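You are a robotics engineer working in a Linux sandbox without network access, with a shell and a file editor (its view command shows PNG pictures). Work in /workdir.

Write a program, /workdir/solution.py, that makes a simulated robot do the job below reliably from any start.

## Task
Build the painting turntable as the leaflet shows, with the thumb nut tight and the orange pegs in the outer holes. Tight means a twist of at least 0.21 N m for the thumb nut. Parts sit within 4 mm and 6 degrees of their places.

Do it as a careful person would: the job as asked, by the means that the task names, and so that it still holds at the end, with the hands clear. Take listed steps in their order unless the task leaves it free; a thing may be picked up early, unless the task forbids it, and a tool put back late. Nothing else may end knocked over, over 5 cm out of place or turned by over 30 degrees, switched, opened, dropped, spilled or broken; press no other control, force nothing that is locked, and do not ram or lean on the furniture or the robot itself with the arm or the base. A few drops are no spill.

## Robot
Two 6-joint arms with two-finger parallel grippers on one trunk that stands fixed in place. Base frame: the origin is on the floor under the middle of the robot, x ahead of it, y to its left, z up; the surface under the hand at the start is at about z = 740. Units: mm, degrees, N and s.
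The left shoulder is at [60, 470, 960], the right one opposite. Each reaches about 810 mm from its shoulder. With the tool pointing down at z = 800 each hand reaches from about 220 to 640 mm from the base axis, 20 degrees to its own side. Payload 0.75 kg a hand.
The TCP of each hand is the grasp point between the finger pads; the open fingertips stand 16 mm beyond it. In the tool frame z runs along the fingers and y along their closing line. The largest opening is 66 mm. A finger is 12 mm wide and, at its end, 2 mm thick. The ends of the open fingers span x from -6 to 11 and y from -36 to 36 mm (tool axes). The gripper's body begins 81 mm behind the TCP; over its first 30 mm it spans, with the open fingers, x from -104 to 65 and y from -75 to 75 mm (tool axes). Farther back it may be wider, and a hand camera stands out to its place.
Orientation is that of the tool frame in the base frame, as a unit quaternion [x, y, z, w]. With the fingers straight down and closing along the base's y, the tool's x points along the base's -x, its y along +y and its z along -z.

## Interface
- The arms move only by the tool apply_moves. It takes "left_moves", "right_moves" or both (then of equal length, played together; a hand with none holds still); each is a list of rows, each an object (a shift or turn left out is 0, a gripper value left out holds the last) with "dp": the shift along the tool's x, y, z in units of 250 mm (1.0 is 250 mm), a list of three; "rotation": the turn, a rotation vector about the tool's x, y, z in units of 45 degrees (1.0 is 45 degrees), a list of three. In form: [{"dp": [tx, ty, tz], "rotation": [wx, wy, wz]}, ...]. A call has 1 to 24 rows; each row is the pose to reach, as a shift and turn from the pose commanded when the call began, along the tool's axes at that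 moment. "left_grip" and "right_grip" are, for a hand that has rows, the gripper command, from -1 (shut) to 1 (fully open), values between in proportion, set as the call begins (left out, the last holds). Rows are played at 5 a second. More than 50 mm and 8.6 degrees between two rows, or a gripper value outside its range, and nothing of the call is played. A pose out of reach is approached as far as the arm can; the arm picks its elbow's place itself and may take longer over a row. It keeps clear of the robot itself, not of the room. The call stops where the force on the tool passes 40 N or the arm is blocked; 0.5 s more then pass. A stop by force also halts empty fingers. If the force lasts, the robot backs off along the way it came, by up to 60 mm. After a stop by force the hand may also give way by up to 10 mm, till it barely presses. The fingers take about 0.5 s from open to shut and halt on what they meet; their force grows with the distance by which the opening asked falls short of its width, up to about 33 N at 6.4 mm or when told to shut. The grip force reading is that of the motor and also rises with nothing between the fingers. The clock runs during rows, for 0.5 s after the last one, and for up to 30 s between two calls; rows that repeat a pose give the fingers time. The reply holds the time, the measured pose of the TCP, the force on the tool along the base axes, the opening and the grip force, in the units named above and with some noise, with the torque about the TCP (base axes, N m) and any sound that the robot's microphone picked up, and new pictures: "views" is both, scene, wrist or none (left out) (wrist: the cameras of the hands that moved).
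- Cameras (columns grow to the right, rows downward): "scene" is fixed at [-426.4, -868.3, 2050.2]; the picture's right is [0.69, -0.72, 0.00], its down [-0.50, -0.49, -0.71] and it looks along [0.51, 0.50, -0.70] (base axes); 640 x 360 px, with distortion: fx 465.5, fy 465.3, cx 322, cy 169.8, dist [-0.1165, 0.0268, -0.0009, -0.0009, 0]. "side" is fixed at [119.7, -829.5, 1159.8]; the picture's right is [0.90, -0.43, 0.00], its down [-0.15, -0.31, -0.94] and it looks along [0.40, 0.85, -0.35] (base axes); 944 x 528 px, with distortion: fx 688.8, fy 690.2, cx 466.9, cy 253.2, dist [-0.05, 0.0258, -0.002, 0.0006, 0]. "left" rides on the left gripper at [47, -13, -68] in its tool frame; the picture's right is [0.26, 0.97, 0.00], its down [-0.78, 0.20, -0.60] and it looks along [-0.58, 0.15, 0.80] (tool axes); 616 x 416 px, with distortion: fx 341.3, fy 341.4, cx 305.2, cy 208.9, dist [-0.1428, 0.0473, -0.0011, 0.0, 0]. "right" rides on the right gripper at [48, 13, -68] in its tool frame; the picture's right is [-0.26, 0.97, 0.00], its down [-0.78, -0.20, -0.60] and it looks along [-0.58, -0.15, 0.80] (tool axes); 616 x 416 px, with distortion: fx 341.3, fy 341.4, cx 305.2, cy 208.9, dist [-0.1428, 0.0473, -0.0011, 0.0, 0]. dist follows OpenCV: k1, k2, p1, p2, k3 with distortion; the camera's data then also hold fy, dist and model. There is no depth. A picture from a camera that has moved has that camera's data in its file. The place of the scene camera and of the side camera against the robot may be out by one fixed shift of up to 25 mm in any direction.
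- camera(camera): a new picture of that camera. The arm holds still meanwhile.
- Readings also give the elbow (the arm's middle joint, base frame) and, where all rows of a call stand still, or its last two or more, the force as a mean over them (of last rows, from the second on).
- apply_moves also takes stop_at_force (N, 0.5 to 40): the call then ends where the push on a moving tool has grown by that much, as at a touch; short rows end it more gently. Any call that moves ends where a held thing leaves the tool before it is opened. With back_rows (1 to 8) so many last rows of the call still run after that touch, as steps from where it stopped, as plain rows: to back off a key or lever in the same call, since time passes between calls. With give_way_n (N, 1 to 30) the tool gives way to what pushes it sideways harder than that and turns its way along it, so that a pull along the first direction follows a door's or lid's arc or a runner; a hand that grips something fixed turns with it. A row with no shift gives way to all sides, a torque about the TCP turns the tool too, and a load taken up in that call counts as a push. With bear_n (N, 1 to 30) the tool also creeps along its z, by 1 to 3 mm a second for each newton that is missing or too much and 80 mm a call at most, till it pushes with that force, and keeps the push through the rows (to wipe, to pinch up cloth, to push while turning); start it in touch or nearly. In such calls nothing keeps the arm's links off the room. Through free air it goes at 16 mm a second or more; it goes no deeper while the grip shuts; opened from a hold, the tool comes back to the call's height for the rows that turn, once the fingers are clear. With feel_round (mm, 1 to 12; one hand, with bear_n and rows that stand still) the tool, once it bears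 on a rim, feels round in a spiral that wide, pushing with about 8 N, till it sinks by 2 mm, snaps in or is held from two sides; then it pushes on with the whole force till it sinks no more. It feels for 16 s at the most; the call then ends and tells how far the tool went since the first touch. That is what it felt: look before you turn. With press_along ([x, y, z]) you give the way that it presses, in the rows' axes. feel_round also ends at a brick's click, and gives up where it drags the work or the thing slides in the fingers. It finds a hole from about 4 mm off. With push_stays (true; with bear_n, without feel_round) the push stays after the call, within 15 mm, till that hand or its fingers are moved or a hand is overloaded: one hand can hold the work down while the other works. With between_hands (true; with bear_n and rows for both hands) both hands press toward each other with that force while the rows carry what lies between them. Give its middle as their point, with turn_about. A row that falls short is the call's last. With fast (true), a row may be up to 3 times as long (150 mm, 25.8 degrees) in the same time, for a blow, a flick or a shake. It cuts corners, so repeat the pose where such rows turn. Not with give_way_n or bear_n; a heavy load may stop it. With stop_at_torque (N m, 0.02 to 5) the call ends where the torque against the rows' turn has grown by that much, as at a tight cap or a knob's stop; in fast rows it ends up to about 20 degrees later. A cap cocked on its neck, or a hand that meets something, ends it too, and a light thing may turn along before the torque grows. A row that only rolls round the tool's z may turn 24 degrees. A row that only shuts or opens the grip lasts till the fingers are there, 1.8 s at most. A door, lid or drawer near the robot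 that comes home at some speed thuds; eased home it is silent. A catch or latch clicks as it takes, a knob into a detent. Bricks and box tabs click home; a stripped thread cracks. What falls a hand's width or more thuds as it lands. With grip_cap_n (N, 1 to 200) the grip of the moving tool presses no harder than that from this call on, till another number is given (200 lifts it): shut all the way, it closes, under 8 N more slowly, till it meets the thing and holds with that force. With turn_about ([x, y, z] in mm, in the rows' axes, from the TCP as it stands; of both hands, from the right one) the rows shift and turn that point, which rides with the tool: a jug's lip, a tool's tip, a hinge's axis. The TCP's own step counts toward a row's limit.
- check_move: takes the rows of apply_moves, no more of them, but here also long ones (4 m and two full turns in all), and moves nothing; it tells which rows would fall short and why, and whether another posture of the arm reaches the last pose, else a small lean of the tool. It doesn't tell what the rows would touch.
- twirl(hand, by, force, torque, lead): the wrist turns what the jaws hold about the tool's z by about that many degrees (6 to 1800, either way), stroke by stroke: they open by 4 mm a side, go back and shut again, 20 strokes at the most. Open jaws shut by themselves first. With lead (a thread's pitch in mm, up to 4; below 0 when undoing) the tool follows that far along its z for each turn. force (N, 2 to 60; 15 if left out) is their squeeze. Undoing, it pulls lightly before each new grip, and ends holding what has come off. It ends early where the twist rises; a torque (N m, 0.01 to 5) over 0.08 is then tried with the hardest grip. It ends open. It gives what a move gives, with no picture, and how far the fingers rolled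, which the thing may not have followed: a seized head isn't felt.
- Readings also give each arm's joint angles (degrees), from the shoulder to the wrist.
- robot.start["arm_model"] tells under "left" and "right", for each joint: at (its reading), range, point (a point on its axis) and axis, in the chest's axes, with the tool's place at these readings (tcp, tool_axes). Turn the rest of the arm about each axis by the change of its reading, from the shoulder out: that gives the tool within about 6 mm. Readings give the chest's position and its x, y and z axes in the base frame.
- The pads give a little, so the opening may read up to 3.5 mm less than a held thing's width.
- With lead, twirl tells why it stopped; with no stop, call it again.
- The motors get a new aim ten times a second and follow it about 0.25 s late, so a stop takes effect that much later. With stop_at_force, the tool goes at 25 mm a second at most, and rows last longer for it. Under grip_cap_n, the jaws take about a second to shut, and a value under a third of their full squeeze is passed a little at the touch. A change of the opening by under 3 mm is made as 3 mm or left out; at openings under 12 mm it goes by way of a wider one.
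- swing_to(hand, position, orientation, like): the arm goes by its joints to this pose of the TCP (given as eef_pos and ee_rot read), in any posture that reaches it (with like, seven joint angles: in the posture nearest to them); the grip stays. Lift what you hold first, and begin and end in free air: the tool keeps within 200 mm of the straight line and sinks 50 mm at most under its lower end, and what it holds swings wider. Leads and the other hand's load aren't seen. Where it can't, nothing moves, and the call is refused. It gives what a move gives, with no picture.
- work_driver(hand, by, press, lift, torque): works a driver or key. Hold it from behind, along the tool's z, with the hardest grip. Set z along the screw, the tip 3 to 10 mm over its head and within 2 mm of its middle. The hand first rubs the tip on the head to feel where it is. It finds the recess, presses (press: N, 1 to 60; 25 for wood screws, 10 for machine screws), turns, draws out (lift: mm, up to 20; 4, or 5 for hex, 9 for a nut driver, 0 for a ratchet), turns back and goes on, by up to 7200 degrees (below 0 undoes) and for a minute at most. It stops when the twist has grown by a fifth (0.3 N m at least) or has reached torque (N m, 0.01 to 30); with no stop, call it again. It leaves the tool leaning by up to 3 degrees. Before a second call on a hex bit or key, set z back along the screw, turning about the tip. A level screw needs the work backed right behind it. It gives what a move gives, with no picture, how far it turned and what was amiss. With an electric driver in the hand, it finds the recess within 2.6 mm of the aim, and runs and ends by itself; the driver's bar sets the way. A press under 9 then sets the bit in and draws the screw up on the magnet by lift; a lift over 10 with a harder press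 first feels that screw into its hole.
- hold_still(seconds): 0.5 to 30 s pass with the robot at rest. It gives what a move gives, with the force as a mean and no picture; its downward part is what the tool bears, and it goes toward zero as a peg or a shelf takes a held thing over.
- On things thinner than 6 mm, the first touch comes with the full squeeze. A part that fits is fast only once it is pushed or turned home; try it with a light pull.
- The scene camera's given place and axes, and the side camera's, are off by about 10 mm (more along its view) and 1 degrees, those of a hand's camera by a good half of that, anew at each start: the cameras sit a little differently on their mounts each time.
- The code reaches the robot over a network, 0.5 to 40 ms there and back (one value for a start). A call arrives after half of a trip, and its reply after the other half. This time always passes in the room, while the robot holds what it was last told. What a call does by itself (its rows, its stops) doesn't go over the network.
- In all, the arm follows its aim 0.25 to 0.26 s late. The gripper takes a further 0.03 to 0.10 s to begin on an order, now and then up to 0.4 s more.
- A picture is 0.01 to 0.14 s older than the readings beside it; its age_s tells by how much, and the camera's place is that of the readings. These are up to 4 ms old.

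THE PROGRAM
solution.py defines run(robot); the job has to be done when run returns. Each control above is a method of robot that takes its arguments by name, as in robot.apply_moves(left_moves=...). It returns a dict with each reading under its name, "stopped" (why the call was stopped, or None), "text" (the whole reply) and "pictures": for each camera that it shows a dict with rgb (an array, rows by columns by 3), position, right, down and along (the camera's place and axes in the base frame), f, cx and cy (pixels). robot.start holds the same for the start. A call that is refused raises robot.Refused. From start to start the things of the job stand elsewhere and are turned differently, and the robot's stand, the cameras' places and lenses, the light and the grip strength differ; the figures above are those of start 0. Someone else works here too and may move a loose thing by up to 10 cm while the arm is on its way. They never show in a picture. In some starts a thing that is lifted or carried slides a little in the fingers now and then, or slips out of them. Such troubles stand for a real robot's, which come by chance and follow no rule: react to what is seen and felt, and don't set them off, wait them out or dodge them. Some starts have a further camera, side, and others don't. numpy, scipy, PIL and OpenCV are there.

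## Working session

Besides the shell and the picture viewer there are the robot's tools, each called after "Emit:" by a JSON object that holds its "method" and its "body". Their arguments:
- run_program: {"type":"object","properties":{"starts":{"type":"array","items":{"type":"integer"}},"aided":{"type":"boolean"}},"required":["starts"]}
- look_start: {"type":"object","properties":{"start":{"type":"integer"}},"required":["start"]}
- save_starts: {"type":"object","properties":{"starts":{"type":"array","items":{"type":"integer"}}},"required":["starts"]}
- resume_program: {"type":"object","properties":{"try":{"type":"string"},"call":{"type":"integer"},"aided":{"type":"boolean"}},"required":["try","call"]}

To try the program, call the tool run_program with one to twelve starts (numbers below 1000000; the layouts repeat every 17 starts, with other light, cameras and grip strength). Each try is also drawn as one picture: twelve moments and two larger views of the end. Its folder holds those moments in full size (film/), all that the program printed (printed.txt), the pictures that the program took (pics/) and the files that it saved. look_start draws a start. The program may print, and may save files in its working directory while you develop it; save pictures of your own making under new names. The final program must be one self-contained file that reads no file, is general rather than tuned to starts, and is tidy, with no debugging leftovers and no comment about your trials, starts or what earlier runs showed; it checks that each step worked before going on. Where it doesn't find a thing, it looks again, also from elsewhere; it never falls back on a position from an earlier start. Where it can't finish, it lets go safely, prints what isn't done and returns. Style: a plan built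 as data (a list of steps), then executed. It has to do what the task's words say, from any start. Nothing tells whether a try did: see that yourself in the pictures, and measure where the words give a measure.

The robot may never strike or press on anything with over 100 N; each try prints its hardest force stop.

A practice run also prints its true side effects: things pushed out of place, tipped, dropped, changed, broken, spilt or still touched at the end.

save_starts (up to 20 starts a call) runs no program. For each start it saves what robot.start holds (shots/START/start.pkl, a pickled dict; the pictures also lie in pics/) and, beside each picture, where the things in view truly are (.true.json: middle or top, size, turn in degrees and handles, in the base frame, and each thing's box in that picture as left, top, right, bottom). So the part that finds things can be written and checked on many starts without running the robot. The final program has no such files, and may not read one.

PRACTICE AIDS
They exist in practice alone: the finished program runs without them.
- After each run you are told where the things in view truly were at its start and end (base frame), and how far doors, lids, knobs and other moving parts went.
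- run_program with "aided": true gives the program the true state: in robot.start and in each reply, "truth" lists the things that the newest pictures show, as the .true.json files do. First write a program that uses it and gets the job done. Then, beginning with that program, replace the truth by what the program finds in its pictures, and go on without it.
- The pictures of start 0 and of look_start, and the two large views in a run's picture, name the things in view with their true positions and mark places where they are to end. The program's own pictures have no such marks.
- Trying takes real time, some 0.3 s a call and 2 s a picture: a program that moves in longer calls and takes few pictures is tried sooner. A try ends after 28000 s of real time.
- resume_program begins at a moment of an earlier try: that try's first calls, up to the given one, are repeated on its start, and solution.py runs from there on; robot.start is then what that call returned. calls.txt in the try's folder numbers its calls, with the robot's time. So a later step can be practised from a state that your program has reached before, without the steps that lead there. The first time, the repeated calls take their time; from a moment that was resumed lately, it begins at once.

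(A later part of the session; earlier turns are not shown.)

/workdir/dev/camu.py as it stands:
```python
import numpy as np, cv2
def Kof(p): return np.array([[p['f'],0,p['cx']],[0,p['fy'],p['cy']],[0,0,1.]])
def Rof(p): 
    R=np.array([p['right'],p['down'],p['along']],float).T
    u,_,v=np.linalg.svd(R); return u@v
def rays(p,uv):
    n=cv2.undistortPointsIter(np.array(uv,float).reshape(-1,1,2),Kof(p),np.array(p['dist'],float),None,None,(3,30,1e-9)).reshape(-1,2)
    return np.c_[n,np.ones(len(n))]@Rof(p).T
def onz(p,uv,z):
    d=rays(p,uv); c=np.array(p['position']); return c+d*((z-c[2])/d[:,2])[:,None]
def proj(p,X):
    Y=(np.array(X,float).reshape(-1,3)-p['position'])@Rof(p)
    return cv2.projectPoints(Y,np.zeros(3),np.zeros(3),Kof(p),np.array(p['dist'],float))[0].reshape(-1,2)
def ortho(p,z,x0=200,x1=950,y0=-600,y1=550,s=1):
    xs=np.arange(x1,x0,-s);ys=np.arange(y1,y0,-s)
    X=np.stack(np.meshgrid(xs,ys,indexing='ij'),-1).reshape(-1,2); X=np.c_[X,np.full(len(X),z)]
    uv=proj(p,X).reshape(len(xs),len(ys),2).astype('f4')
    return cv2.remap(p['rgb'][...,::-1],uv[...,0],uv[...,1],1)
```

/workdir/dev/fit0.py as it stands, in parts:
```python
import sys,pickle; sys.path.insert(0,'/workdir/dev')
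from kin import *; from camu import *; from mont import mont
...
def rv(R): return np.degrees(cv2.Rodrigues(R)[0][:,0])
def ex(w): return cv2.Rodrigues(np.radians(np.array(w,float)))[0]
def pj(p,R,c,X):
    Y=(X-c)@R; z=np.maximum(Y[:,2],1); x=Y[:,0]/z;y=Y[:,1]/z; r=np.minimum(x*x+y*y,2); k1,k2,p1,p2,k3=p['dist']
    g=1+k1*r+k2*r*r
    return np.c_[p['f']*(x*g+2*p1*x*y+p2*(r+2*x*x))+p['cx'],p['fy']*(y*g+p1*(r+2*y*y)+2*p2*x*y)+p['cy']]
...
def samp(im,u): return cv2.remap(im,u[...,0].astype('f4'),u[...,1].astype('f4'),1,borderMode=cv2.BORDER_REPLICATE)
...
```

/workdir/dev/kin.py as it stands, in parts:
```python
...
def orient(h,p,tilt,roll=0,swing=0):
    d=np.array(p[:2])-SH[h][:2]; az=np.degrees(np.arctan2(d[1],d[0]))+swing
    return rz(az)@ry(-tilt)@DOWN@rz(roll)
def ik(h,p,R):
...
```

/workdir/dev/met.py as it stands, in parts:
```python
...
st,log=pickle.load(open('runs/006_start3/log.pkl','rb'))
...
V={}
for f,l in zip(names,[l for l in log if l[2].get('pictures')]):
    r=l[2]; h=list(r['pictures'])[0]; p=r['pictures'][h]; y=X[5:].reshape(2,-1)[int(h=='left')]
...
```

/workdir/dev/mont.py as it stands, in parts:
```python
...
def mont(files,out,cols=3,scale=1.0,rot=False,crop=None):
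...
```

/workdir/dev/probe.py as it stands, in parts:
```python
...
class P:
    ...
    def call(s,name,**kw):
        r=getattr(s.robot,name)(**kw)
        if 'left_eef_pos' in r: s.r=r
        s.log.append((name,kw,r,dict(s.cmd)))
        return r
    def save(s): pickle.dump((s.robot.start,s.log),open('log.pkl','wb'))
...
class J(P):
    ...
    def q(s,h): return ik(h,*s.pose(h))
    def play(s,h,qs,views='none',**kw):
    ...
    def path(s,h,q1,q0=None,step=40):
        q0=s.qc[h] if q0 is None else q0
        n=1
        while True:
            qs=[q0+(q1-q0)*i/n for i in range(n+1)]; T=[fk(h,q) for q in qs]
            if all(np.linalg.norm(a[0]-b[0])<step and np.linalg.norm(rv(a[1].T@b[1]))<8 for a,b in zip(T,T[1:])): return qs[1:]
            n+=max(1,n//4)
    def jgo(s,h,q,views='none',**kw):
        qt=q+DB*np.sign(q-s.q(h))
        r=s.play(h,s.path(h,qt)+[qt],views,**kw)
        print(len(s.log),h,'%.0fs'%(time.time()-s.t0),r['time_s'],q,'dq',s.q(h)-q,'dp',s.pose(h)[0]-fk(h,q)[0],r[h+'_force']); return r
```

View /workdir/start0/pics/000_side.png

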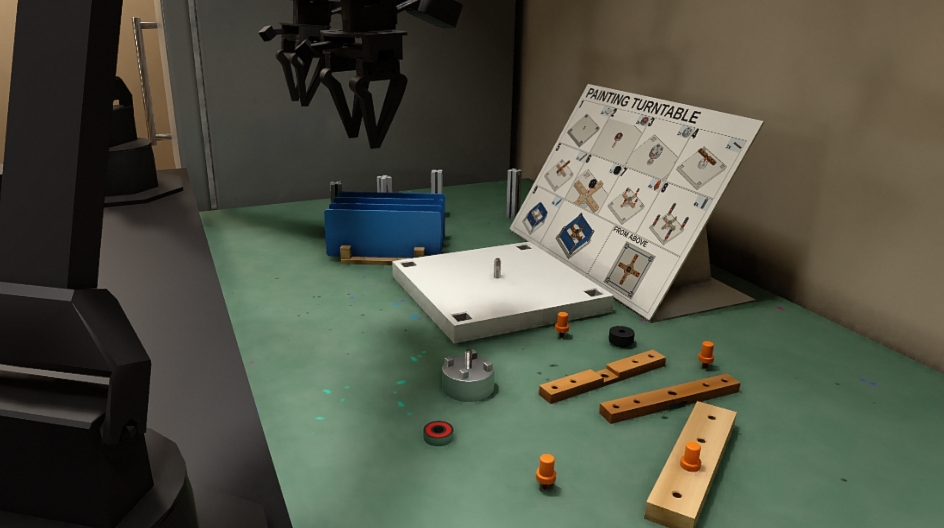

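View /workdir/start0/pics/000_scene.png

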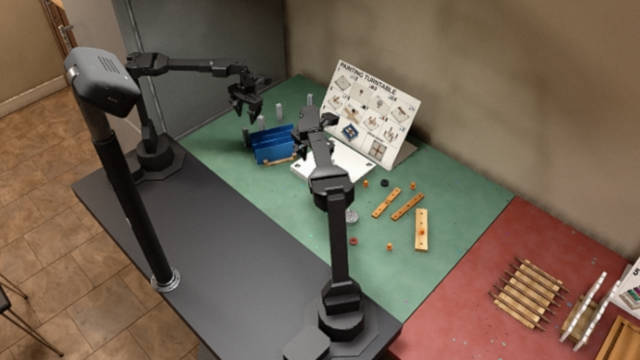

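```bash
cd /workdir; ls shots shots/3 shots/3/pics pics; python3 - <<'E'
import json,glob
f=glob.glob('shots/3/pics/*.true.json'); print(f)
print(open(f[0]).read()[:2500])
E
python3 - <<'E'
import sys,pickle; sys.path.insert(0,'/workdir/dev')
from camu import *; from mont import mont
ims=[]
for n in range(17):
    s=pickle.load(open(f'/workdir/shots/{n}/start.pkl','rb'))
    p=s['pictures']['scene']; im=ortho(p,750,200,900,-600,550,2.5); cv2.putText(im,str(n)+(' side' if 'side' in s['pictures'] else ''),(5,20),0,.7,(0,255,255),2); ims.append(im)
mont(ims,'/workdir/tmp/a.png',4,1)
print(s.keys())
E
```

```text
pics:

shots:
0
1
10
11
12
13
14
15
16
2
3
4
5
6
7
8
9

shots/3:
pics
start.pkl

shots/3/pics:
000_left.json
000_left.png
000_left.true.json
000_right.json
000_right.png
000_right.true.json
000_scene.json
000_scene.png
000_scene.true.json
000_side.json
000_side.png
000_side.true.json
['shots/3/pics/000_side.true.json', 'shots/3/pics/000_scene.true.json', 'shots/3/pics/000_right.true.json', 'shots/3/pics/000_left.true.json']
{"time_s": 0.0, "things": [{"name": "ball bearing", "centre": [384.0, -469.0, 744.0], "size": [30.0, 30.0, 9.0], "yaw": 37.0, "tilt": 0, "foot_top_z": [740.0, 749.0], "box": [702, 214, 720, 225]}, {"name": "turntable hub", "centre": [537.0, -248.0, 764.0], "size": [58.0, 58.0, 48.0], "yaw": -6.0, "tilt": 0, "foot_top_z": [740.0, 788.0], "box": [564, 215, 598, 248]}, {"name": "cross arm", "centre": [554.0, -316.0, 746.0], "size": [170.0, 22.0, 12.0], "yaw": -2.0, "tilt": 0, "foot_top_z": [740.0, 752.0], "box": [549, 205, 636, 240]}, {"name": "cross arm", "centre": [610.0, -369.0, 746.0], "size": [170.0, 22.0, 12.0], "yaw": -2.0, "tilt": 180, "foot_top_z": [740.0, 752.0], "box": [539, 189, 621, 222]}, {"name": "canvas peg", "centre": [425.0, -310.0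, 756.0], "size": [18.0, 18.0, 33.0], "yaw": 44.0, "tilt": 0, "foot_top_z": [740.0, 773.0], "box": [650, 228, 661, 247]}, {"name": "grooved post", "centre": [368.0, 333.0, 788.0], "size": [20.0, 20.0, 96.0], "yaw": -104.0, "tilt": 0, "foot_top_z": [740.0, 836.0], "box": [427, 407, 456, 496]}, {"name": "splash panel", "centre": [507.0, 270.0, 788.0], "size": [188.0, 3.0, 80.0], "yaw": 15.0, "tilt": 0, "foot_top_z": [748.0, 828.0], "box": [314, 322, 459, 415]}, {"name": "canvas peg", "centre": [548.0, -425.0, 763.0], "size": [18.0, 18.0, 33.0], "yaw": -90.0, "tilt": 0, "foot_top_z": [747.0, 780.0], "box": [617, 187, 627, 200]}, {"name": "grooved post", "centre": [584.0, 369.0, 788.0], "size": [20.0, 20.0, 96.0], "yaw": -82.0, "tilt": 0, "foot_top_z": [740.0, 836.0], "box": [257, 343, 294, 423]}, {"name": "splash panel", "centre": [517.0, 235.0, 788.0], "size": [188.0, 3.0, 80.0], "yaw": 15.0, "tilt": 0, "foot_top_z": [748.0, 828.0], "box": [331, 307, 471, 397]}, {"name": "canvas peg", "centre": [593.0, -426.0, 763.0], "size": [18.0, 18.0, 33.0], "yaw": -90.0, "tilt": 0, "foot_top_z": [747.0, 780.0], "box": [596, 181, 606, 194]}, {"name": "grooved post", "centre": [721.0, 258.0, 788.0], "size": [20.0, 20.0, 96.0], "yaw": -94.0, "tilt": 0, "foot_top_z": [740.0, 836.0], "box": [263, 267, 292, 338]}, {"name": "splash panel", "centre": [526.0, 201.0, 788.0], "size": [188.0, 3.0, 80.0], "yaw": 15.0, "tilt": 0, "foot_top_z": [748.0, 828.0], "box": [346, 293, 482, 379]}, {"name": "canvas peg", "centre": [558.0, -186.0, 756.0], "size": [18.0, 18.0, 33.0], "yaw": 151.0, "tilt": 0, "foot_top_z": [740.0, 773.0], "box": [546, 232, 558, 247]}, {"name": "grooved post", "centre": [785.0, 309.0, 788.0], "size": [20.0, 20.0, 96.0], "y
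dict_keys(['stopped', 'text', 'time_s', 'left_eef_pos', 'left_ee_rot', 'left_force', 'left_ft_torque', 'left_gripper_width', 'left_gripper_force', 'left_joint angles', 'left_elbow', 'right_eef_pos', 'right_ee_rot', 'right_force', 'right_ft_torque', 'right_gripper_width', 'right_gripper_force', 'right_joint angles', 'right_elbow', 'chest position', 'chest axes', 'pictures', 'arm_model'])
```

View /workdir/tmp/a.png

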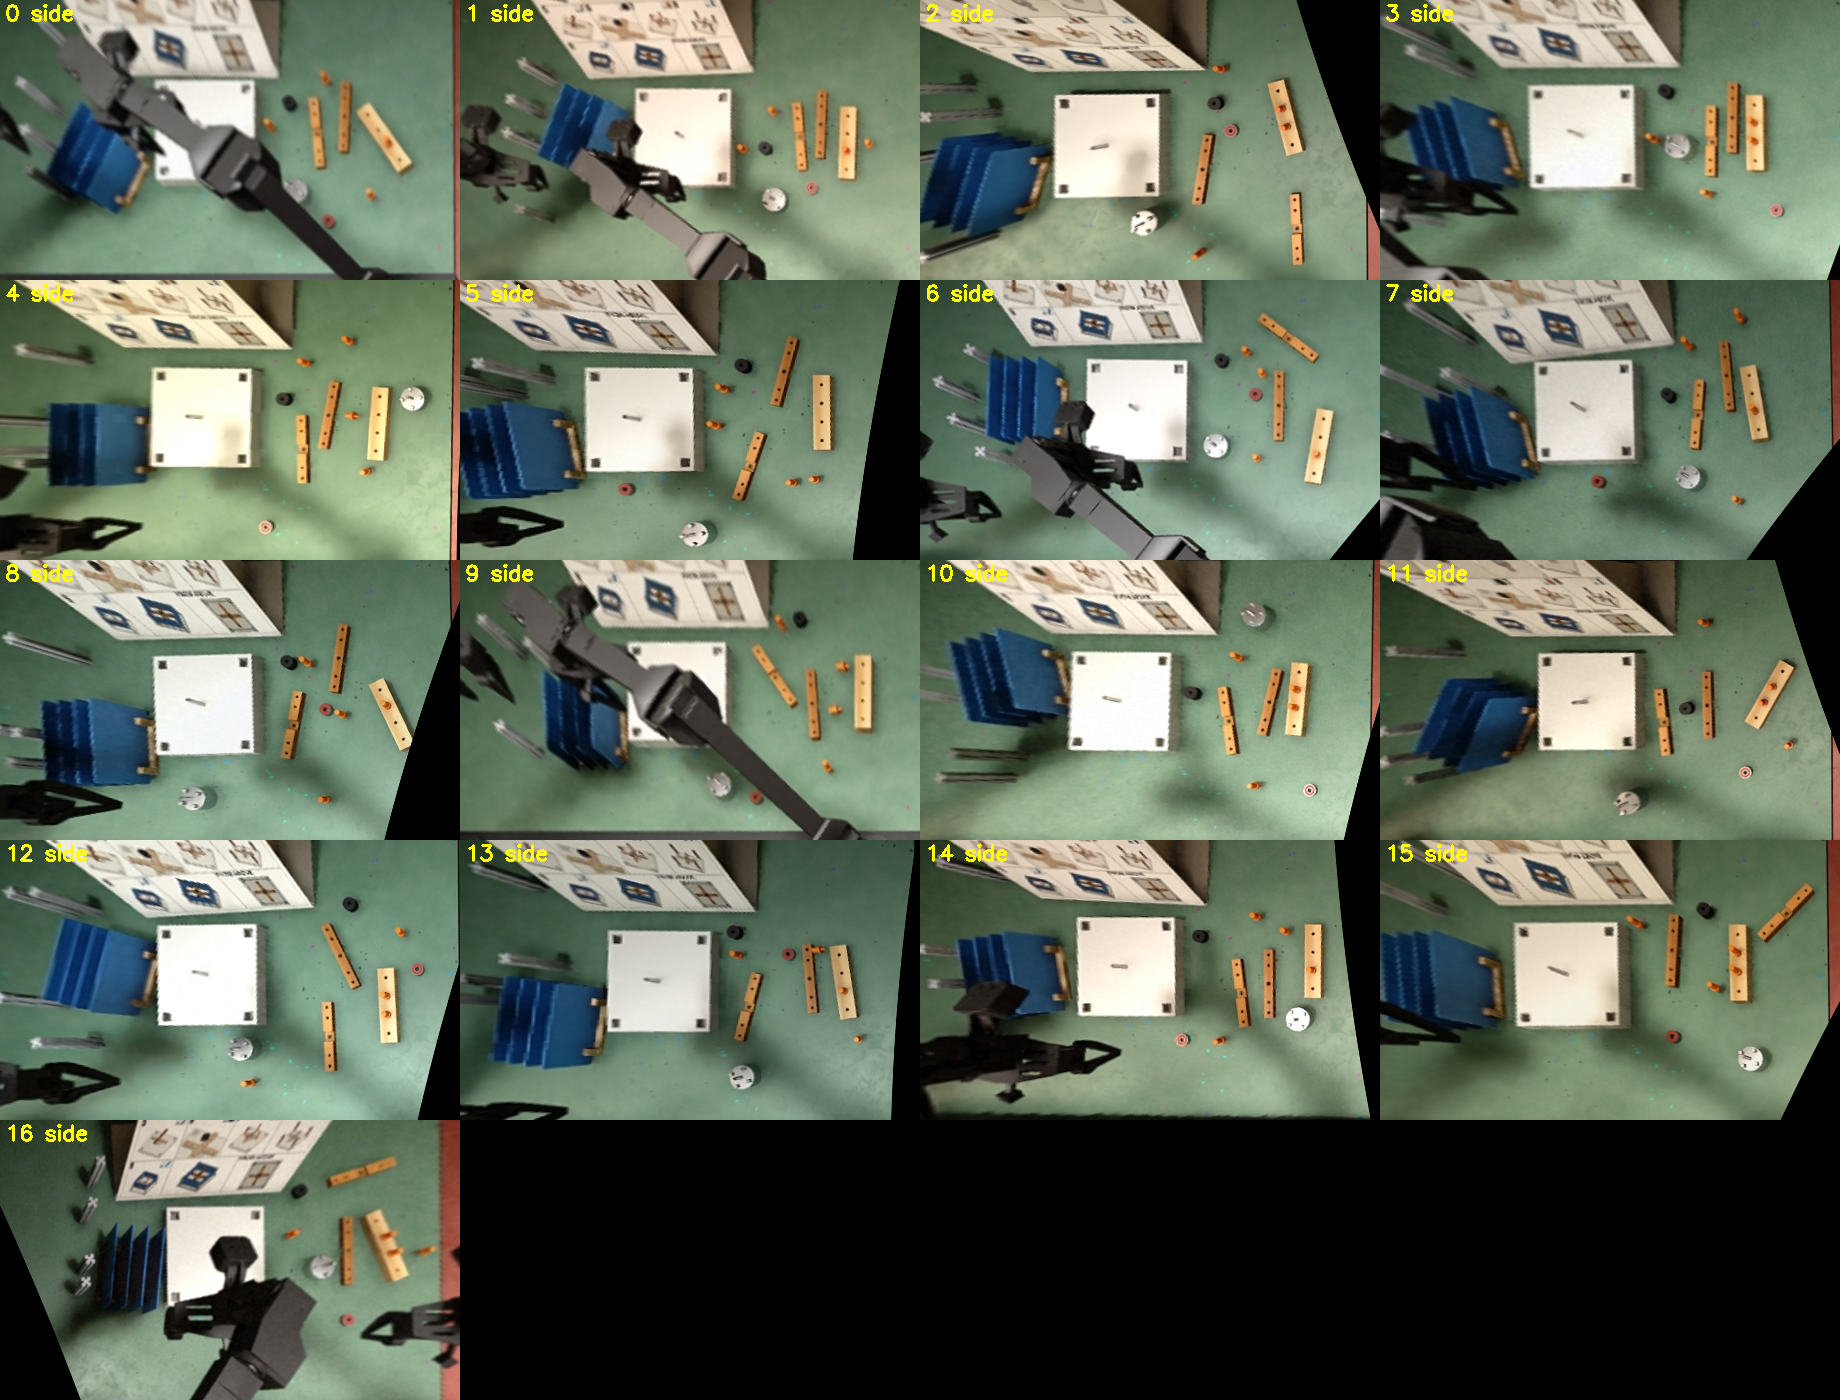

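```bash
cd /workdir; cat > tmp/f1.py <<'E'
import sys; sys.path.insert(0,'/workdir/dev')
from met import *
ims=[]
for n in (18,21,25,125,128,132):
    v=V[n]; im=(255*(v['p']['rgb'][...,::-1]/255.)**.5).astype('u1').copy(); w=v['w']
    X=np.array([[x,s*w/2,z] for s in(-1,1) for x in(-6,0,6) for z in(16,0,-16)])
    for u in pj(v['p'],v['R'],v['c'],X@v['Rt'].T+v['pt']): cv2.circle(im,(int(u[0]),int(u[1])),2,(0,0,255),-1)
    ims.append(im)
mont(ims,'tmp/a.png',3,1)
r=V[18]['r']; print({k:r[k] for k in r if k.startswith('right')}); print({k:v for k,v in V[18]['p'].items() if k!='rgb'}); print(r['text'])
print(st['arm_model']['right'])
E
python3 tmp/f1.py
```

```text
{'right_eef_pos': [328.1, -532.7, 784.0], 'right_ee_rot': [-0.525, 0.826, 0.092, 0.184], 'right_force': [-2.3, 2.5, 2.3], 'right_ft_torque': [0.09, 0.08, 0.08], 'right_gripper_width': 66.0, 'right_gripper_force': 0.1, 'right_joint angles': [-30.1, 14.1, 0.0, 139.9, 45.3, 34.4, -134.7], 'right_elbow': [173.1, -535.0, 1236.9], "right joints allow a turn about the tool's z of": [310.0, -40.0]}
{'position': array([ 284.3, -591.8,  824.7]), 'right': array([-0.77,  0.63,  0.06]), 'down': array([0.36, 0.35, 0.86]), 'along': array([ 0.52,  0.69, -0.5 ]), 'f': 341.3, 'cx': 305.2, 'cy': 208.9, 'fy': 341.4, 'dist': array([-0.14,  0.05, -0.  ,  0.  ,  0.  ]), 'model': 'radial', 'age_s': 0.033}
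time_s: 25.6
left_eef_pos: [247.0, 420.8, 999.1]
left_ee_rot: [0.129, 0.992, -0.005, 0.007]
left_force: [1.9, -0.6, -0.2]
left_ft_torque: [0.03, 0.0, -0.03]
left_gripper_width: 66.0
left_gripper_force: 0.1
left_joint angles: [14.2, -31.4, 0.0, 130.7, 0.6, 80.0, -0.8]
left_elbow: [-42.0, 496.1, 1247.1]
right_eef_pos: [328.1, -532.7, 784.0]
right_ee_rot: [-0.525, 0.826, 0.092, 0.184]
right_force: [-2.3, 2.5, 2.3]
right_ft_torque: [0.09, 0.08, 0.08]
right_gripper_width: 66.0
right_gripper_force: 0.1
right_joint angles: [-30.1, 14.1, 0.0, 139.9, 45.3, 34.4, -134.7]
right_elbow: [173.1, -535.0, 1236.9]
right joints allow a turn about the tool's z of: [310.0, -40.0]
chest position: [0.1, 0.2, 959.9]
chest axes: [[1.0, 0.0, 0.0], [0.0, 1.0, 0.0], [0.0, 0.0, 1.0]]
{'at': [51.24, 12.46, 0.0, 78.91, 0.01, 89.51, 50.99], 'range': [[-175.0, 175.0], [-104.0, 70.0], [0.0, 0.0], [2.0, 178.0], [-175.0, 175.0], [-105.0, 126.0], [-175.0, 175.0]], 'point': [[60.0, -470.0, -48.1], [60.0, -470.0, 0.0], [60.0, -470.0, 0.0], [136.9, -374.2, 280.1], [262.1, -218.3, 275.3], [324.7, -140.3, 272.9], [323.7, -141.6, 168.2]], 'axis': [[0.0, 0.0, 1.0], [-0.7798, 0.626, 0.0], [0.0, 0.0, 0.0], [-0.7798, 0.626, 0.0], [0.6258, 0.7796, -0.0238], [-0.7798, 0.626, 0.0002], [-0.0097, -0.0118, -0.9999]], 'slides': [False, False, False, False, False, False, False], 'tcp': [322.8, -142.7, 73.2], 'tool_axes': [[-1.0, -0.0036, 0.0089], [-0.0037, 0.9999, -0.0117], [-0.0089, -0.0118, -0.9999]]}
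```

View /workdir/tmp/a.png

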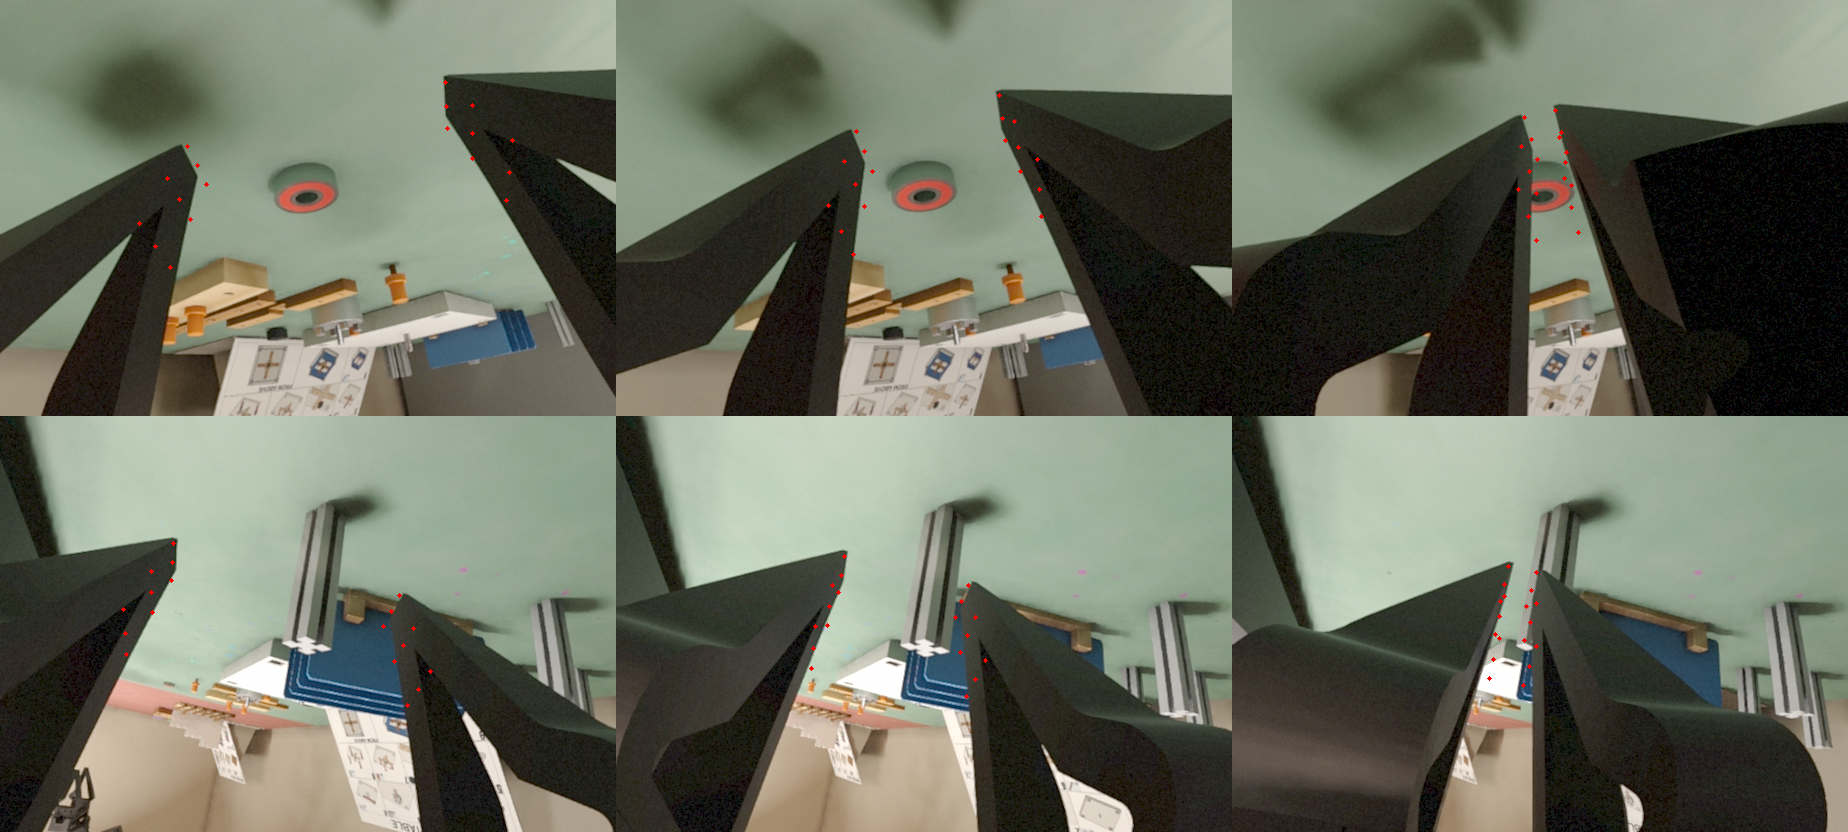

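```bash
cd /workdir; cat > tmp/f1.py <<'E'
import sys; sys.path.insert(0,'/workdir/dev')
from met import *
ims=[]
for n in (18,20,22,25,125,127,129,132):
  v=V[n]; w=v['w']
  for s in (-1,1):
    im=(255*(v['p']['rgb'][...,::-1]/255.)**.45).astype('u1').copy()
    u=pj(v['p'],v['R'],v['c'],np.array([[0,s*w/2,12]])@v['Rt'].T+v['pt'])[0].astype(int)
    c=im[u[1]-45:u[1]+45,u[0]-40:u[0]+40]; c=cv2.resize(c,None,fx=3,fy=3,interpolation=cv2.INTER_CUBIC); cv2.putText(c,'%d %d,%d'%(n,u[0]-40,u[1]-45),(3,15),0,.5,(0,0,255),1)
    ims.append(c)
mont(ims,'tmp/a.png',8,1)
np.set_printoptions(precision=6); print({k:v for k,v in V[18]['p'].items() if k!='rgb'})
import os; print(open('runs/006_start3/pics/018_right.json').read())
E
python3 tmp/f1.py
```

```text
{'position': array([ 284.3, -591.8,  824.7]), 'right': array([-0.7731,  0.631 ,  0.0636]), 'down': array([0.3582, 0.3517, 0.8649]), 'along': array([ 0.5234,  0.6915, -0.4979]), 'f': 341.3, 'cx': 305.2, 'cy': 208.9, 'fy': 341.4, 'dist': array([-0.1428,  0.0473, -0.0011,  0.    ,  0.    ]), 'model': 'radial', 'age_s': 0.033}
{"position": [284.3, -591.8, 824.7], "right": [-0.7731, 0.631, 0.0636], "down": [0.3582, 0.3517, 0.8649], "along": [0.5234, 0.6915, -0.4979], "f": 341.3, "cx": 305.2, "cy": 208.9, "fy": 341.4, "dist": [-0.1428, 0.0473, -0.0011, 0.0, 0], "model": "radial", "age_s": 0.033}
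```

View /workdir/tmp/a.png

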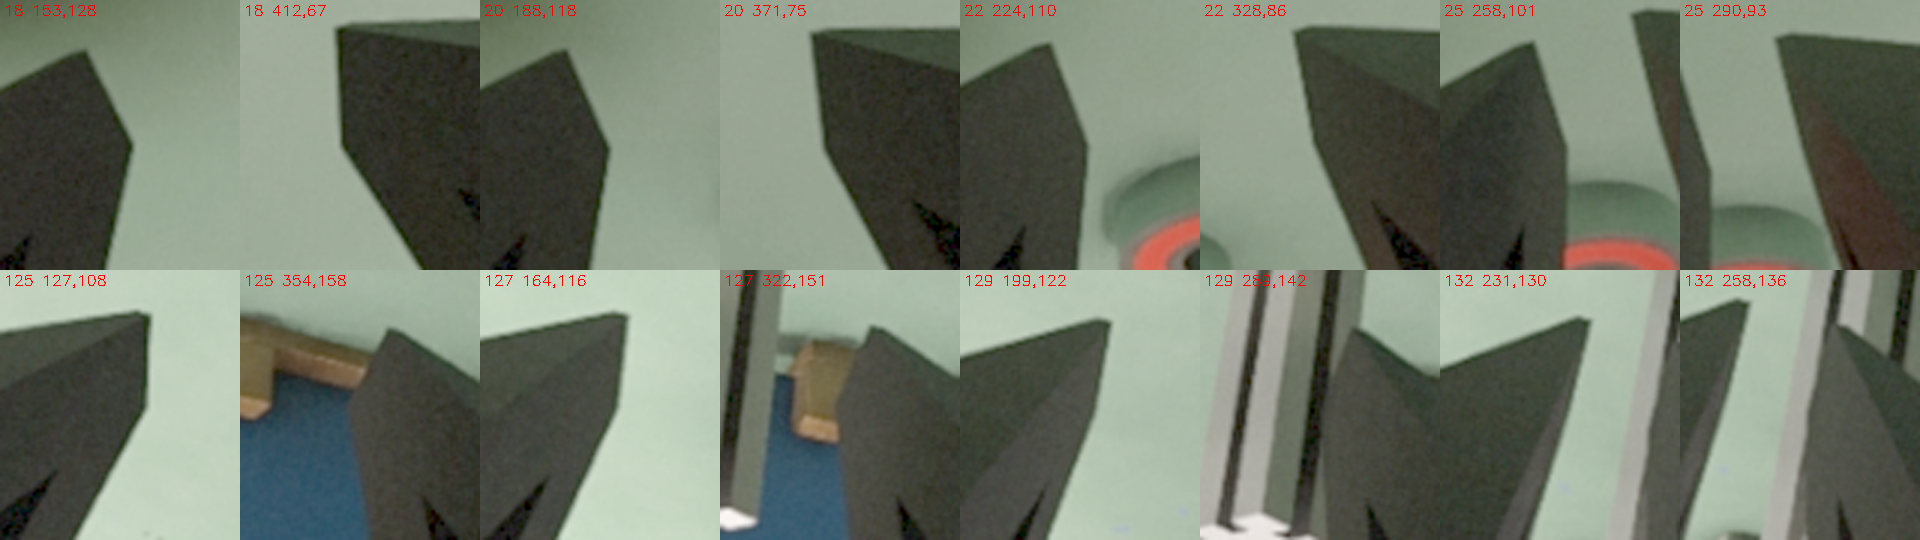

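```bash
cd /workdir; cat > tmp/f2.py <<'E'
import sys; sys.path.insert(0,'/workdir/dev')
from met import *
L=[18,19,20,21,22,23,25,125,126,127,128,129,131,132]
def pts(x,w,s):
    A=np.array([x[0],s*(w/2+x[2]),x[1]]);B=np.array([x[3],s*(w/2+x[2]),x[4]]);C=np.array([x[5],s*(w/2+x[2]+x[6]),-15]);A2=A+[0,s*x[7],0];D=np.array([x[8],s*(w/2+x[9]),-5])
    return [(A,B,np.linspace(.1,.9,8)),(B,C,np.linspace(.04,1,16)),(A2,D,np.linspace(.1,1,12)),(A,A2,np.array([.5]))]
def camt(n,x):
    v=V[n]; R=v['Rt'].T@v['R']; c=v['Rt'].T@(v['c']-v['pt']); k=int(v['h']=='left'); y=x[10+6*k:16+6*k]
    return ex(y[:3])@R,ex(y[:3])@c+y[3:]
def U(n,x):
    R,c=camt(n,x); o=[];t=[];k=[]
    for s in(-1,1):
        for i,(a,b,f) in enumerate(pts(x,V[n]['w'],s)):
            P=a+f[:,None]*(b-a); u=pj(V[n]['p'],R,c,P); o.append(u); d=pj(V[n]['p'],R,c,P+.01*(b-a))-u; t.append(d/np.linalg.norm(d,axis=1)[:,None]); k+=[i+(10 if i==1 and s*c[1]>V[n]['w']/2-3 else 0)]*len(f)
    return np.vstack(o),np.vstack(t),np.array(k)
x0=np.r_[-5,16,.5,4,16,9,0,1.3,-10,12,np.zeros(12)]; x=x0.copy()
for rng in (25,15,8,4,3,2):
    M=[]
    for n in L:
        g=cv2.GaussianBlur(V[n]['p']['rgb'][...,1].astype('f4'),(0,0),.6); u,t,k=U(n,x); nn=np.c_[t[:,1],-t[:,0]]; s=np.arange(-rng-1,rng+1.01,.5)
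        pr=samp(g,u[:,None]+s[None,:,None]*nn[:,None]); d=abs(pr[:,2:]-pr[:,:-2]); s=s[1:-1]; i=np.clip(d.argmax(1),1,len(s)-2); r=np.arange(len(i)); a,b,e=d[r,i-1],d[r,i],d[r,i+1]
        off=s[i]+.5*np.clip(.5*(a-e)/np.minimum(a-2*b+e,-1e-6),-1,1); M.append((u+off[:,None]*nn,nn,(b>15)&(k<10)&(pr.min(1)<30)))
    f=lambda x:np.r_[np.concatenate([((U(n,x)[0]-m)*nn).sum(1)[g] for n,(m,nn,g) in zip(L,M)]),(x-x0)*np.r_[np.full(10,.01),[3,3,.01,1,1,1]*2]]
    r=least_squares(f,x,loss='cauchy',f_scale=rng/4); x=r.x; print(rng,x,np.median(abs(r.fun)))
for n in (18,125): print(camt(n,x)[1],rv(camt(n,x)[0]))
ims=[]
for n in (18,21,25,125,128,132):
    v=V[n]; im=(255*(v['p']['rgb'][...,::-1]/255.)**.5).astype('u1').copy()
    for u in U(n,x)[0]: cv2.circle(im,(int(u[0]),int(u[1])),1,(0,0,255),-1)
    ims.append(im[40:300])
mont(ims,'tmp/a.png',3,1)
E
python3 tmp/f2.py
```

```text
25 [  0.52  -9.94  -1.02   8.48  -2.5   -4.15   0.98  -0.05  -0.12 -14.71  -1.5   -1.26  -1.48   1.94   0.13 -17.91  11.69   1.06  13.27  -1.94   1.37 -15.44] 2.137122440268829
15 [ -1.98  12.98  -0.08  -2.86   4.13 -23.59   2.3    1.57  13.85 -64.99  -0.8   -0.48   0.03   2.75   0.64   0.     0.86   0.36   2.42  -2.75  -0.66  -5.73] 1.1831588852795925
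8 [ -2.34  24.27   0.2   -4.06  15.14   2.14  -1.06  -4.94  16.41 -47.86  -0.94   0.09  -0.06   0.83   0.44  12.27   4.08  -4.28   1.72  -0.83   0.6    0.15] 0.8345431064004437
4 [ -3.92   1.65   0.2   -5.03  -6.48  -8.31   0.91 -19.22   7.79 -56.2   -0.07   0.02   0.45  -0.16   0.72  -7.75  -0.07 -32.82  -2.73   6.29  -1.42 -18.1 ] 0.5319694654880142
3 [ -3.77  -4.27   0.3   -4.65  -9.51  -7.42   1.03 -20.09  -1.44 -26.98   0.52   0.01   0.62  -0.06   0.9  -14.42   0.08 -39.96  -5.54   9.12  -1.86 -22.91] 0.3655203845980268
2 [ -3.46  -6.71   0.15  -4.01  -9.85  -6.24   0.68 -18.83  -9.93   0.82   0.34  -0.     0.66  -0.02   0.88 -16.5   -0.02 -51.97  -2.49  11.52  -1.43 -21.16] 0.28020897036977155
[ 35.21   8.51 -80.35] [-24.89 -33.67 101.33]
[ 96.66 -12.69 -24.7 ] [-64.18 -65.64  52.31]
```

View /workdir/tmp/a.png

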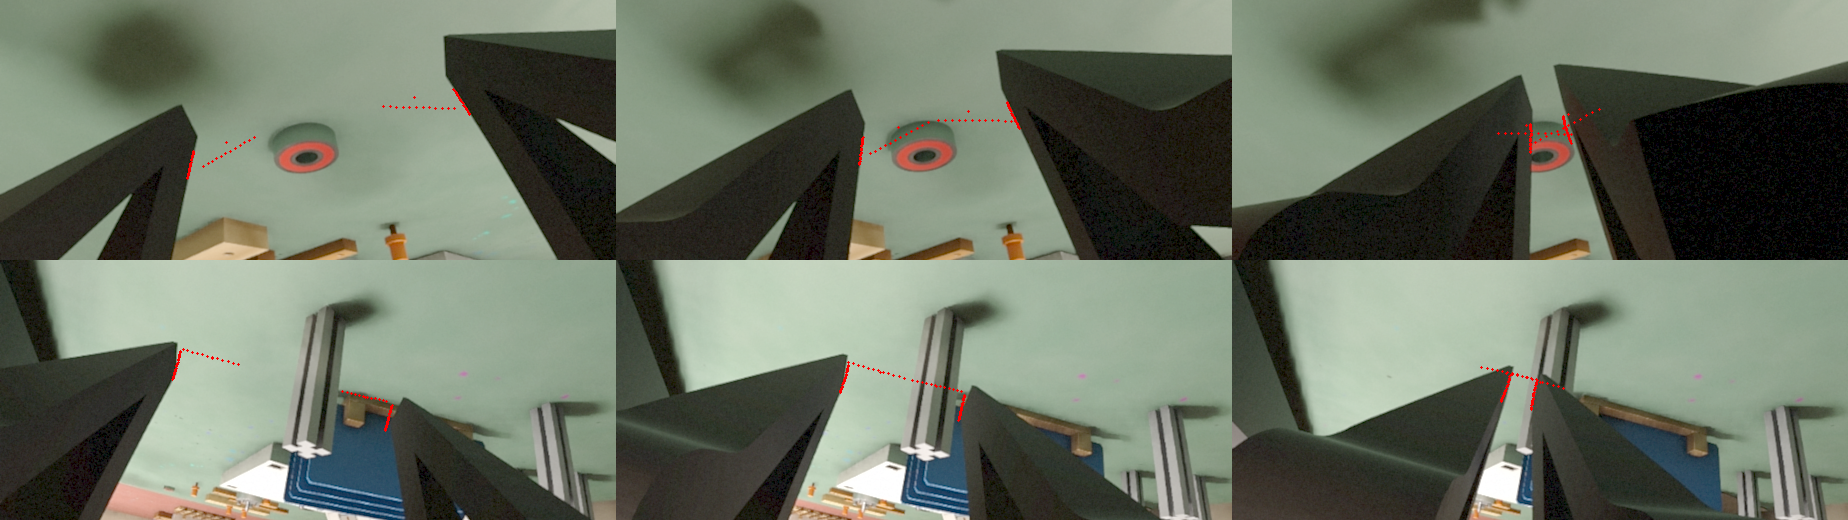

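```bash
cd /workdir; python3 - <<'E'
s=open('tmp/f2.py').read()
s=s.replace("for rng in (25,15,8,4,3,2):","""O=[(18,-1,(181.3,144.3),(197,176.7)),(18,1,(443.3,76),(445.7,115.7)),(20,-1,(216.3,134.3),(231,167)),(20,1,(400.7,86),(405.7,124.3)),(22,-1,(253.7,124),(266.3,158.3)),(22,1,(359,96.7),(365.7,133.3)),(25,-1,(288.7,114.7),(300,150.3)),(25,1,(321.3,105.7),None),
(125,-1,(177,123),(175.3,153)),(125,1,(403,176.7),(389.7,202.7)),(127,-1,(213.3,131),(209,161.3)),(127,1,(372,169),(360.3,195.7)),(129,-1,(249.3,139.3),(243.3,169)),(129,1,(340,160.7),None),(132,-1,(281,146.7),None),(132,1,(309.7,153),None)]
def f0(x):
    o=[]
    for n,s,a,b in O:
        R,c=camt(n,x); u=pj(V[n]['p'],R,c,np.array(pts(x,V[n]['w'],s)[0][:2])); o+=list(u[0]-a)+(list(u[1]-b) if b else [])
    return np.r_[o,(x-x0)*np.r_[np.full(10,.01),[3,3,.01,.3,.3,.3]*2]]
r=least_squares(f0,x); x=r.x; print(x,r.fun); x0=x.copy(); x0[10:]=0
for k,(c5,c8,c9) in enumerate([(a,b,c) for a in (8,11,14) for b in (-7,) for c in (8,)]): pass
x[5]=float(sys.argv[1]);x[8]=float(sys.argv[2]);x[9]=float(sys.argv[3]); x0[[5,8,9]]=x[[5,8,9]]
for rng in eval(sys.argv[4]):""").replace("np.r_[np.full(10,.01),[3,3,.01,1,1,1]*2]","np.r_[np.full(5,3),np.full(5,.3),[10,10,1,3,3,3]*2]")
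open('tmp/f2.py','w').write(s)
E
python3 tmp/f2.py 12 -13 8 "(10,6,4,3,2)"
```

```text
[  7.33  15.78   0.09  -2.46  15.79   9.     0.     1.3  -10.    12.    -0.27   0.03   0.35  -0.2    0.57   0.65  -0.12  -0.03  -0.53   0.2   -0.94  -0.65] [ 0.22  0.28  0.57 -0.63  0.26  0.68 -0.03 -0.11  0.67 -0.55  0.6  -0.38  1.04 -0.68  0.69 -0.77 -0.24  0.63  0.05  0.56 -0.26  0.39  0.17  1.09 -1.09 -0.24 -1.31 -0.61 -1.16  0.21 -0.   -0.38 -0.33
  0.86  0.19  0.41  0.34  0.11  0.65  0.24  0.94  0.42  0.37  0.46  0.21  0.32 -0.33 -0.88 -0.15 -0.75 -1.03 -0.68 -0.02 -0.23 -0.77  0.21  0.12 -0.   -0.   -0.06 -0.    0.    0.    0.    0.    0.
 -0.82  0.09  0.   -0.06  0.17  0.2  -0.35 -0.09 -0.01  0.06 -0.28 -0.2 ]
10 [  7.64  15.8   -0.19  -2.85  15.71   6.34   0.92  -0.71 -18.33   3.41  -0.12  -0.     0.58  -0.1    0.71   1.19   0.09   0.    -0.29   0.24  -0.64  -0.49] 0.6780778126367878
6 [-7.15 15.79 -0.1  -2.8  15.86 -0.31  1.97  0.82 -5.15  1.38 -0.23  0.03  0.08  0.    0.66  1.09 -0.03 -0.02 -0.54  0.38 -0.81 -0.21] 0.773304813685447
4 [-3.61 10.72  0.13 -2.85 15.61 -7.27  2.41  0.07 -8.01  1.77 -0.39  0.   -0.2  -0.    0.62  1.3  -0.02  0.   -0.56  0.34 -0.83  0.07] 0.5294601726920529
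3 [ -3.66  10.63   0.12  -2.93  13.6  -11.91   2.99   0.07  -9.54   1.94  -0.01   0.01   0.37  -0.02   0.84   1.07   0.    -0.    -0.16   0.23  -0.75  -0.02] 0.42188299871943324
2 [ -3.6   11.43   0.12  -3.26  13.29 -13.01   2.78   0.02  -9.69   1.89   0.03   0.     0.72  -0.05   0.93   2.02  -0.    -0.    -0.12   0.1   -0.74   0.  ] 0.33244943143166855
[ 35.17   8.25 -61.88] [-25.08 -33.42 101.49]
[ 50.11  -8.94 -69.43] [-31.51 -23.79  72.35]
```

View /workdir/tmp/a.png

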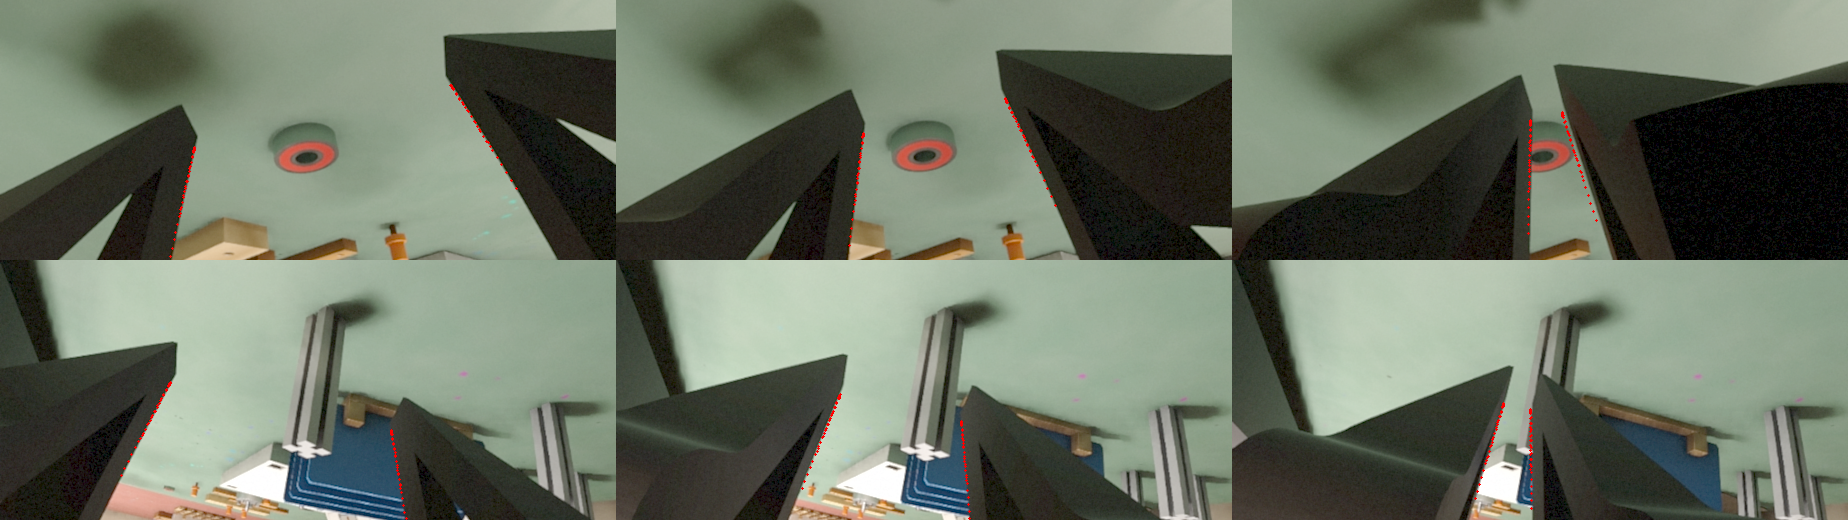

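```bash
cd /workdir; python3 tmp/f2.py -12 16 8 "(8,6,4,3,2)" | tail -7
```

```text
8 [  7.42  15.72  -0.22  -2.29  15.84 -13.04   2.65   0.54  13.    12.15  -0.04  -0.03   0.4   -0.3    0.77   1.39   0.14   0.02  -0.19   0.04  -0.6   -0.41] 0.5722545050497846
6 [  7.54  15.76  -0.21  -2.35  15.82 -13.6    3.15   1.54  11.52  11.55   0.03  -0.02   0.45  -0.32   0.82   1.31   0.05   0.01  -0.17  -0.03  -0.68  -0.24] 0.5196148236848994
4 [  7.53  15.79  -0.2   -2.35  15.82 -13.48   3.11   1.45  11.79  10.14   0.01  -0.02   0.44  -0.27   0.83   1.29  -0.01   0.01  -0.38  -0.06  -0.76  -0.18] 0.5000802347086803
3 [  7.53  15.81  -0.19  -2.35  15.81 -13.51   3.12   1.43  11.77  10.27   0.02  -0.02   0.45  -0.27   0.84   1.31  -0.02   0.02  -0.39  -0.08  -0.78  -0.15] 0.4629890773448324
2 [  7.51  15.79  -0.22  -2.37  15.83 -13.44   3.08   1.43  11.74  10.32   0.02  -0.02   0.45  -0.32   0.84   1.44  -0.02   0.01  -0.4   -0.1   -0.78  -0.12] 0.4136386472578714
[ 34.96   7.98 -62.44] [-25.18 -33.34 101.24]
[ 49.85  -9.24 -69.57] [-31.56 -23.68  72.1 ]
```

View /workdir/tmp/a.png

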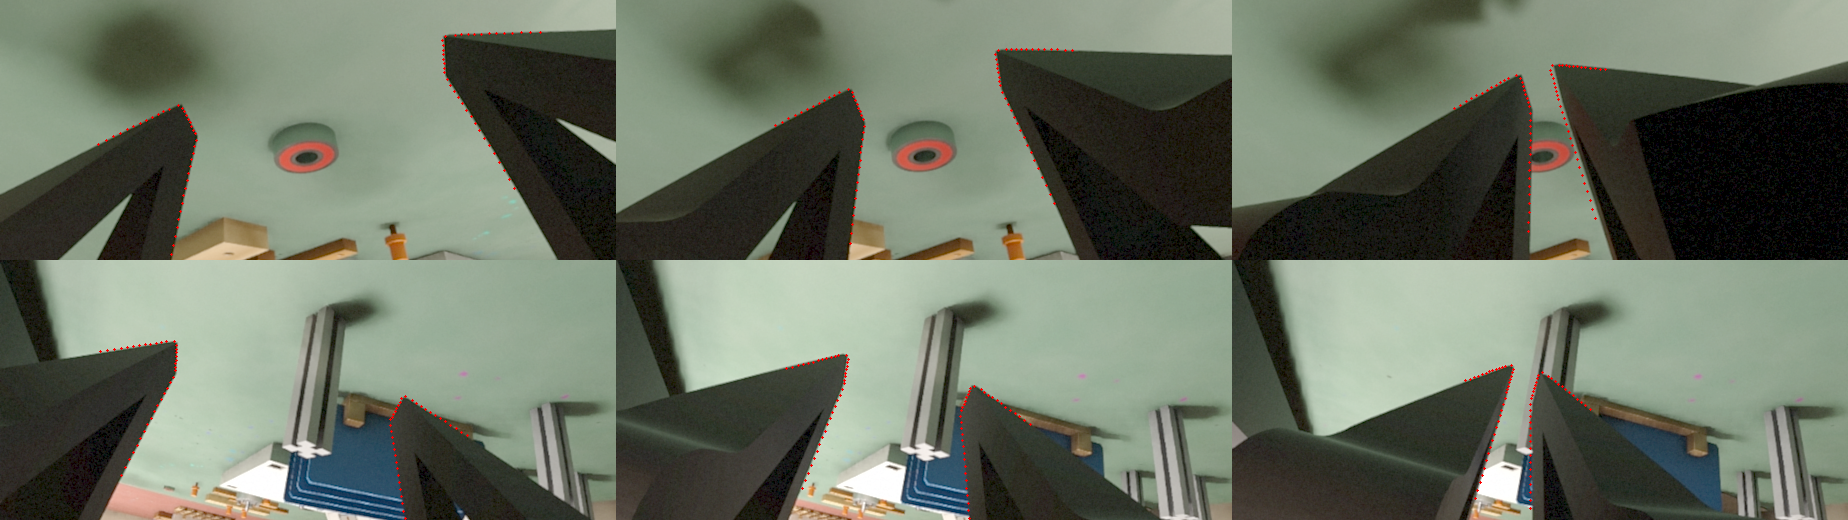

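```bash
cd /workdir; cat > solution.py <<'E'
import sys; sys.path.insert(0,'/workdir/dev')
from probe import *
def run(robot):
    b=J(robot)
    try:
        b.jgo('left',ik('left',[250,420,1000],orient('left',[250,420],0)))
        h='right'; p=[350,-10,880]; q0=ik(h,p,orient(h,p,0)); b.jgo(h,q0); q=b.q(h)
        b.play(h,[q])
        for j,amp,stp in ((0,.6,.05),(1,1.5,.1),(3,1.0,.1),(4,.8,.08),(5,.8,.08),(6,.8,.08)):
            n=int(round(amp/stp))
            for k in list(range(1,n+1))+list(range(n-1,-n-1,-1))+list(range(-n+1,1,3)):
                qq=q.copy(); qq[j]+=k*stp; b.play(h,[qq])
        b.call('hold_still',seconds=10)
    finally: b.save()
E
```

```text
(no output)
```

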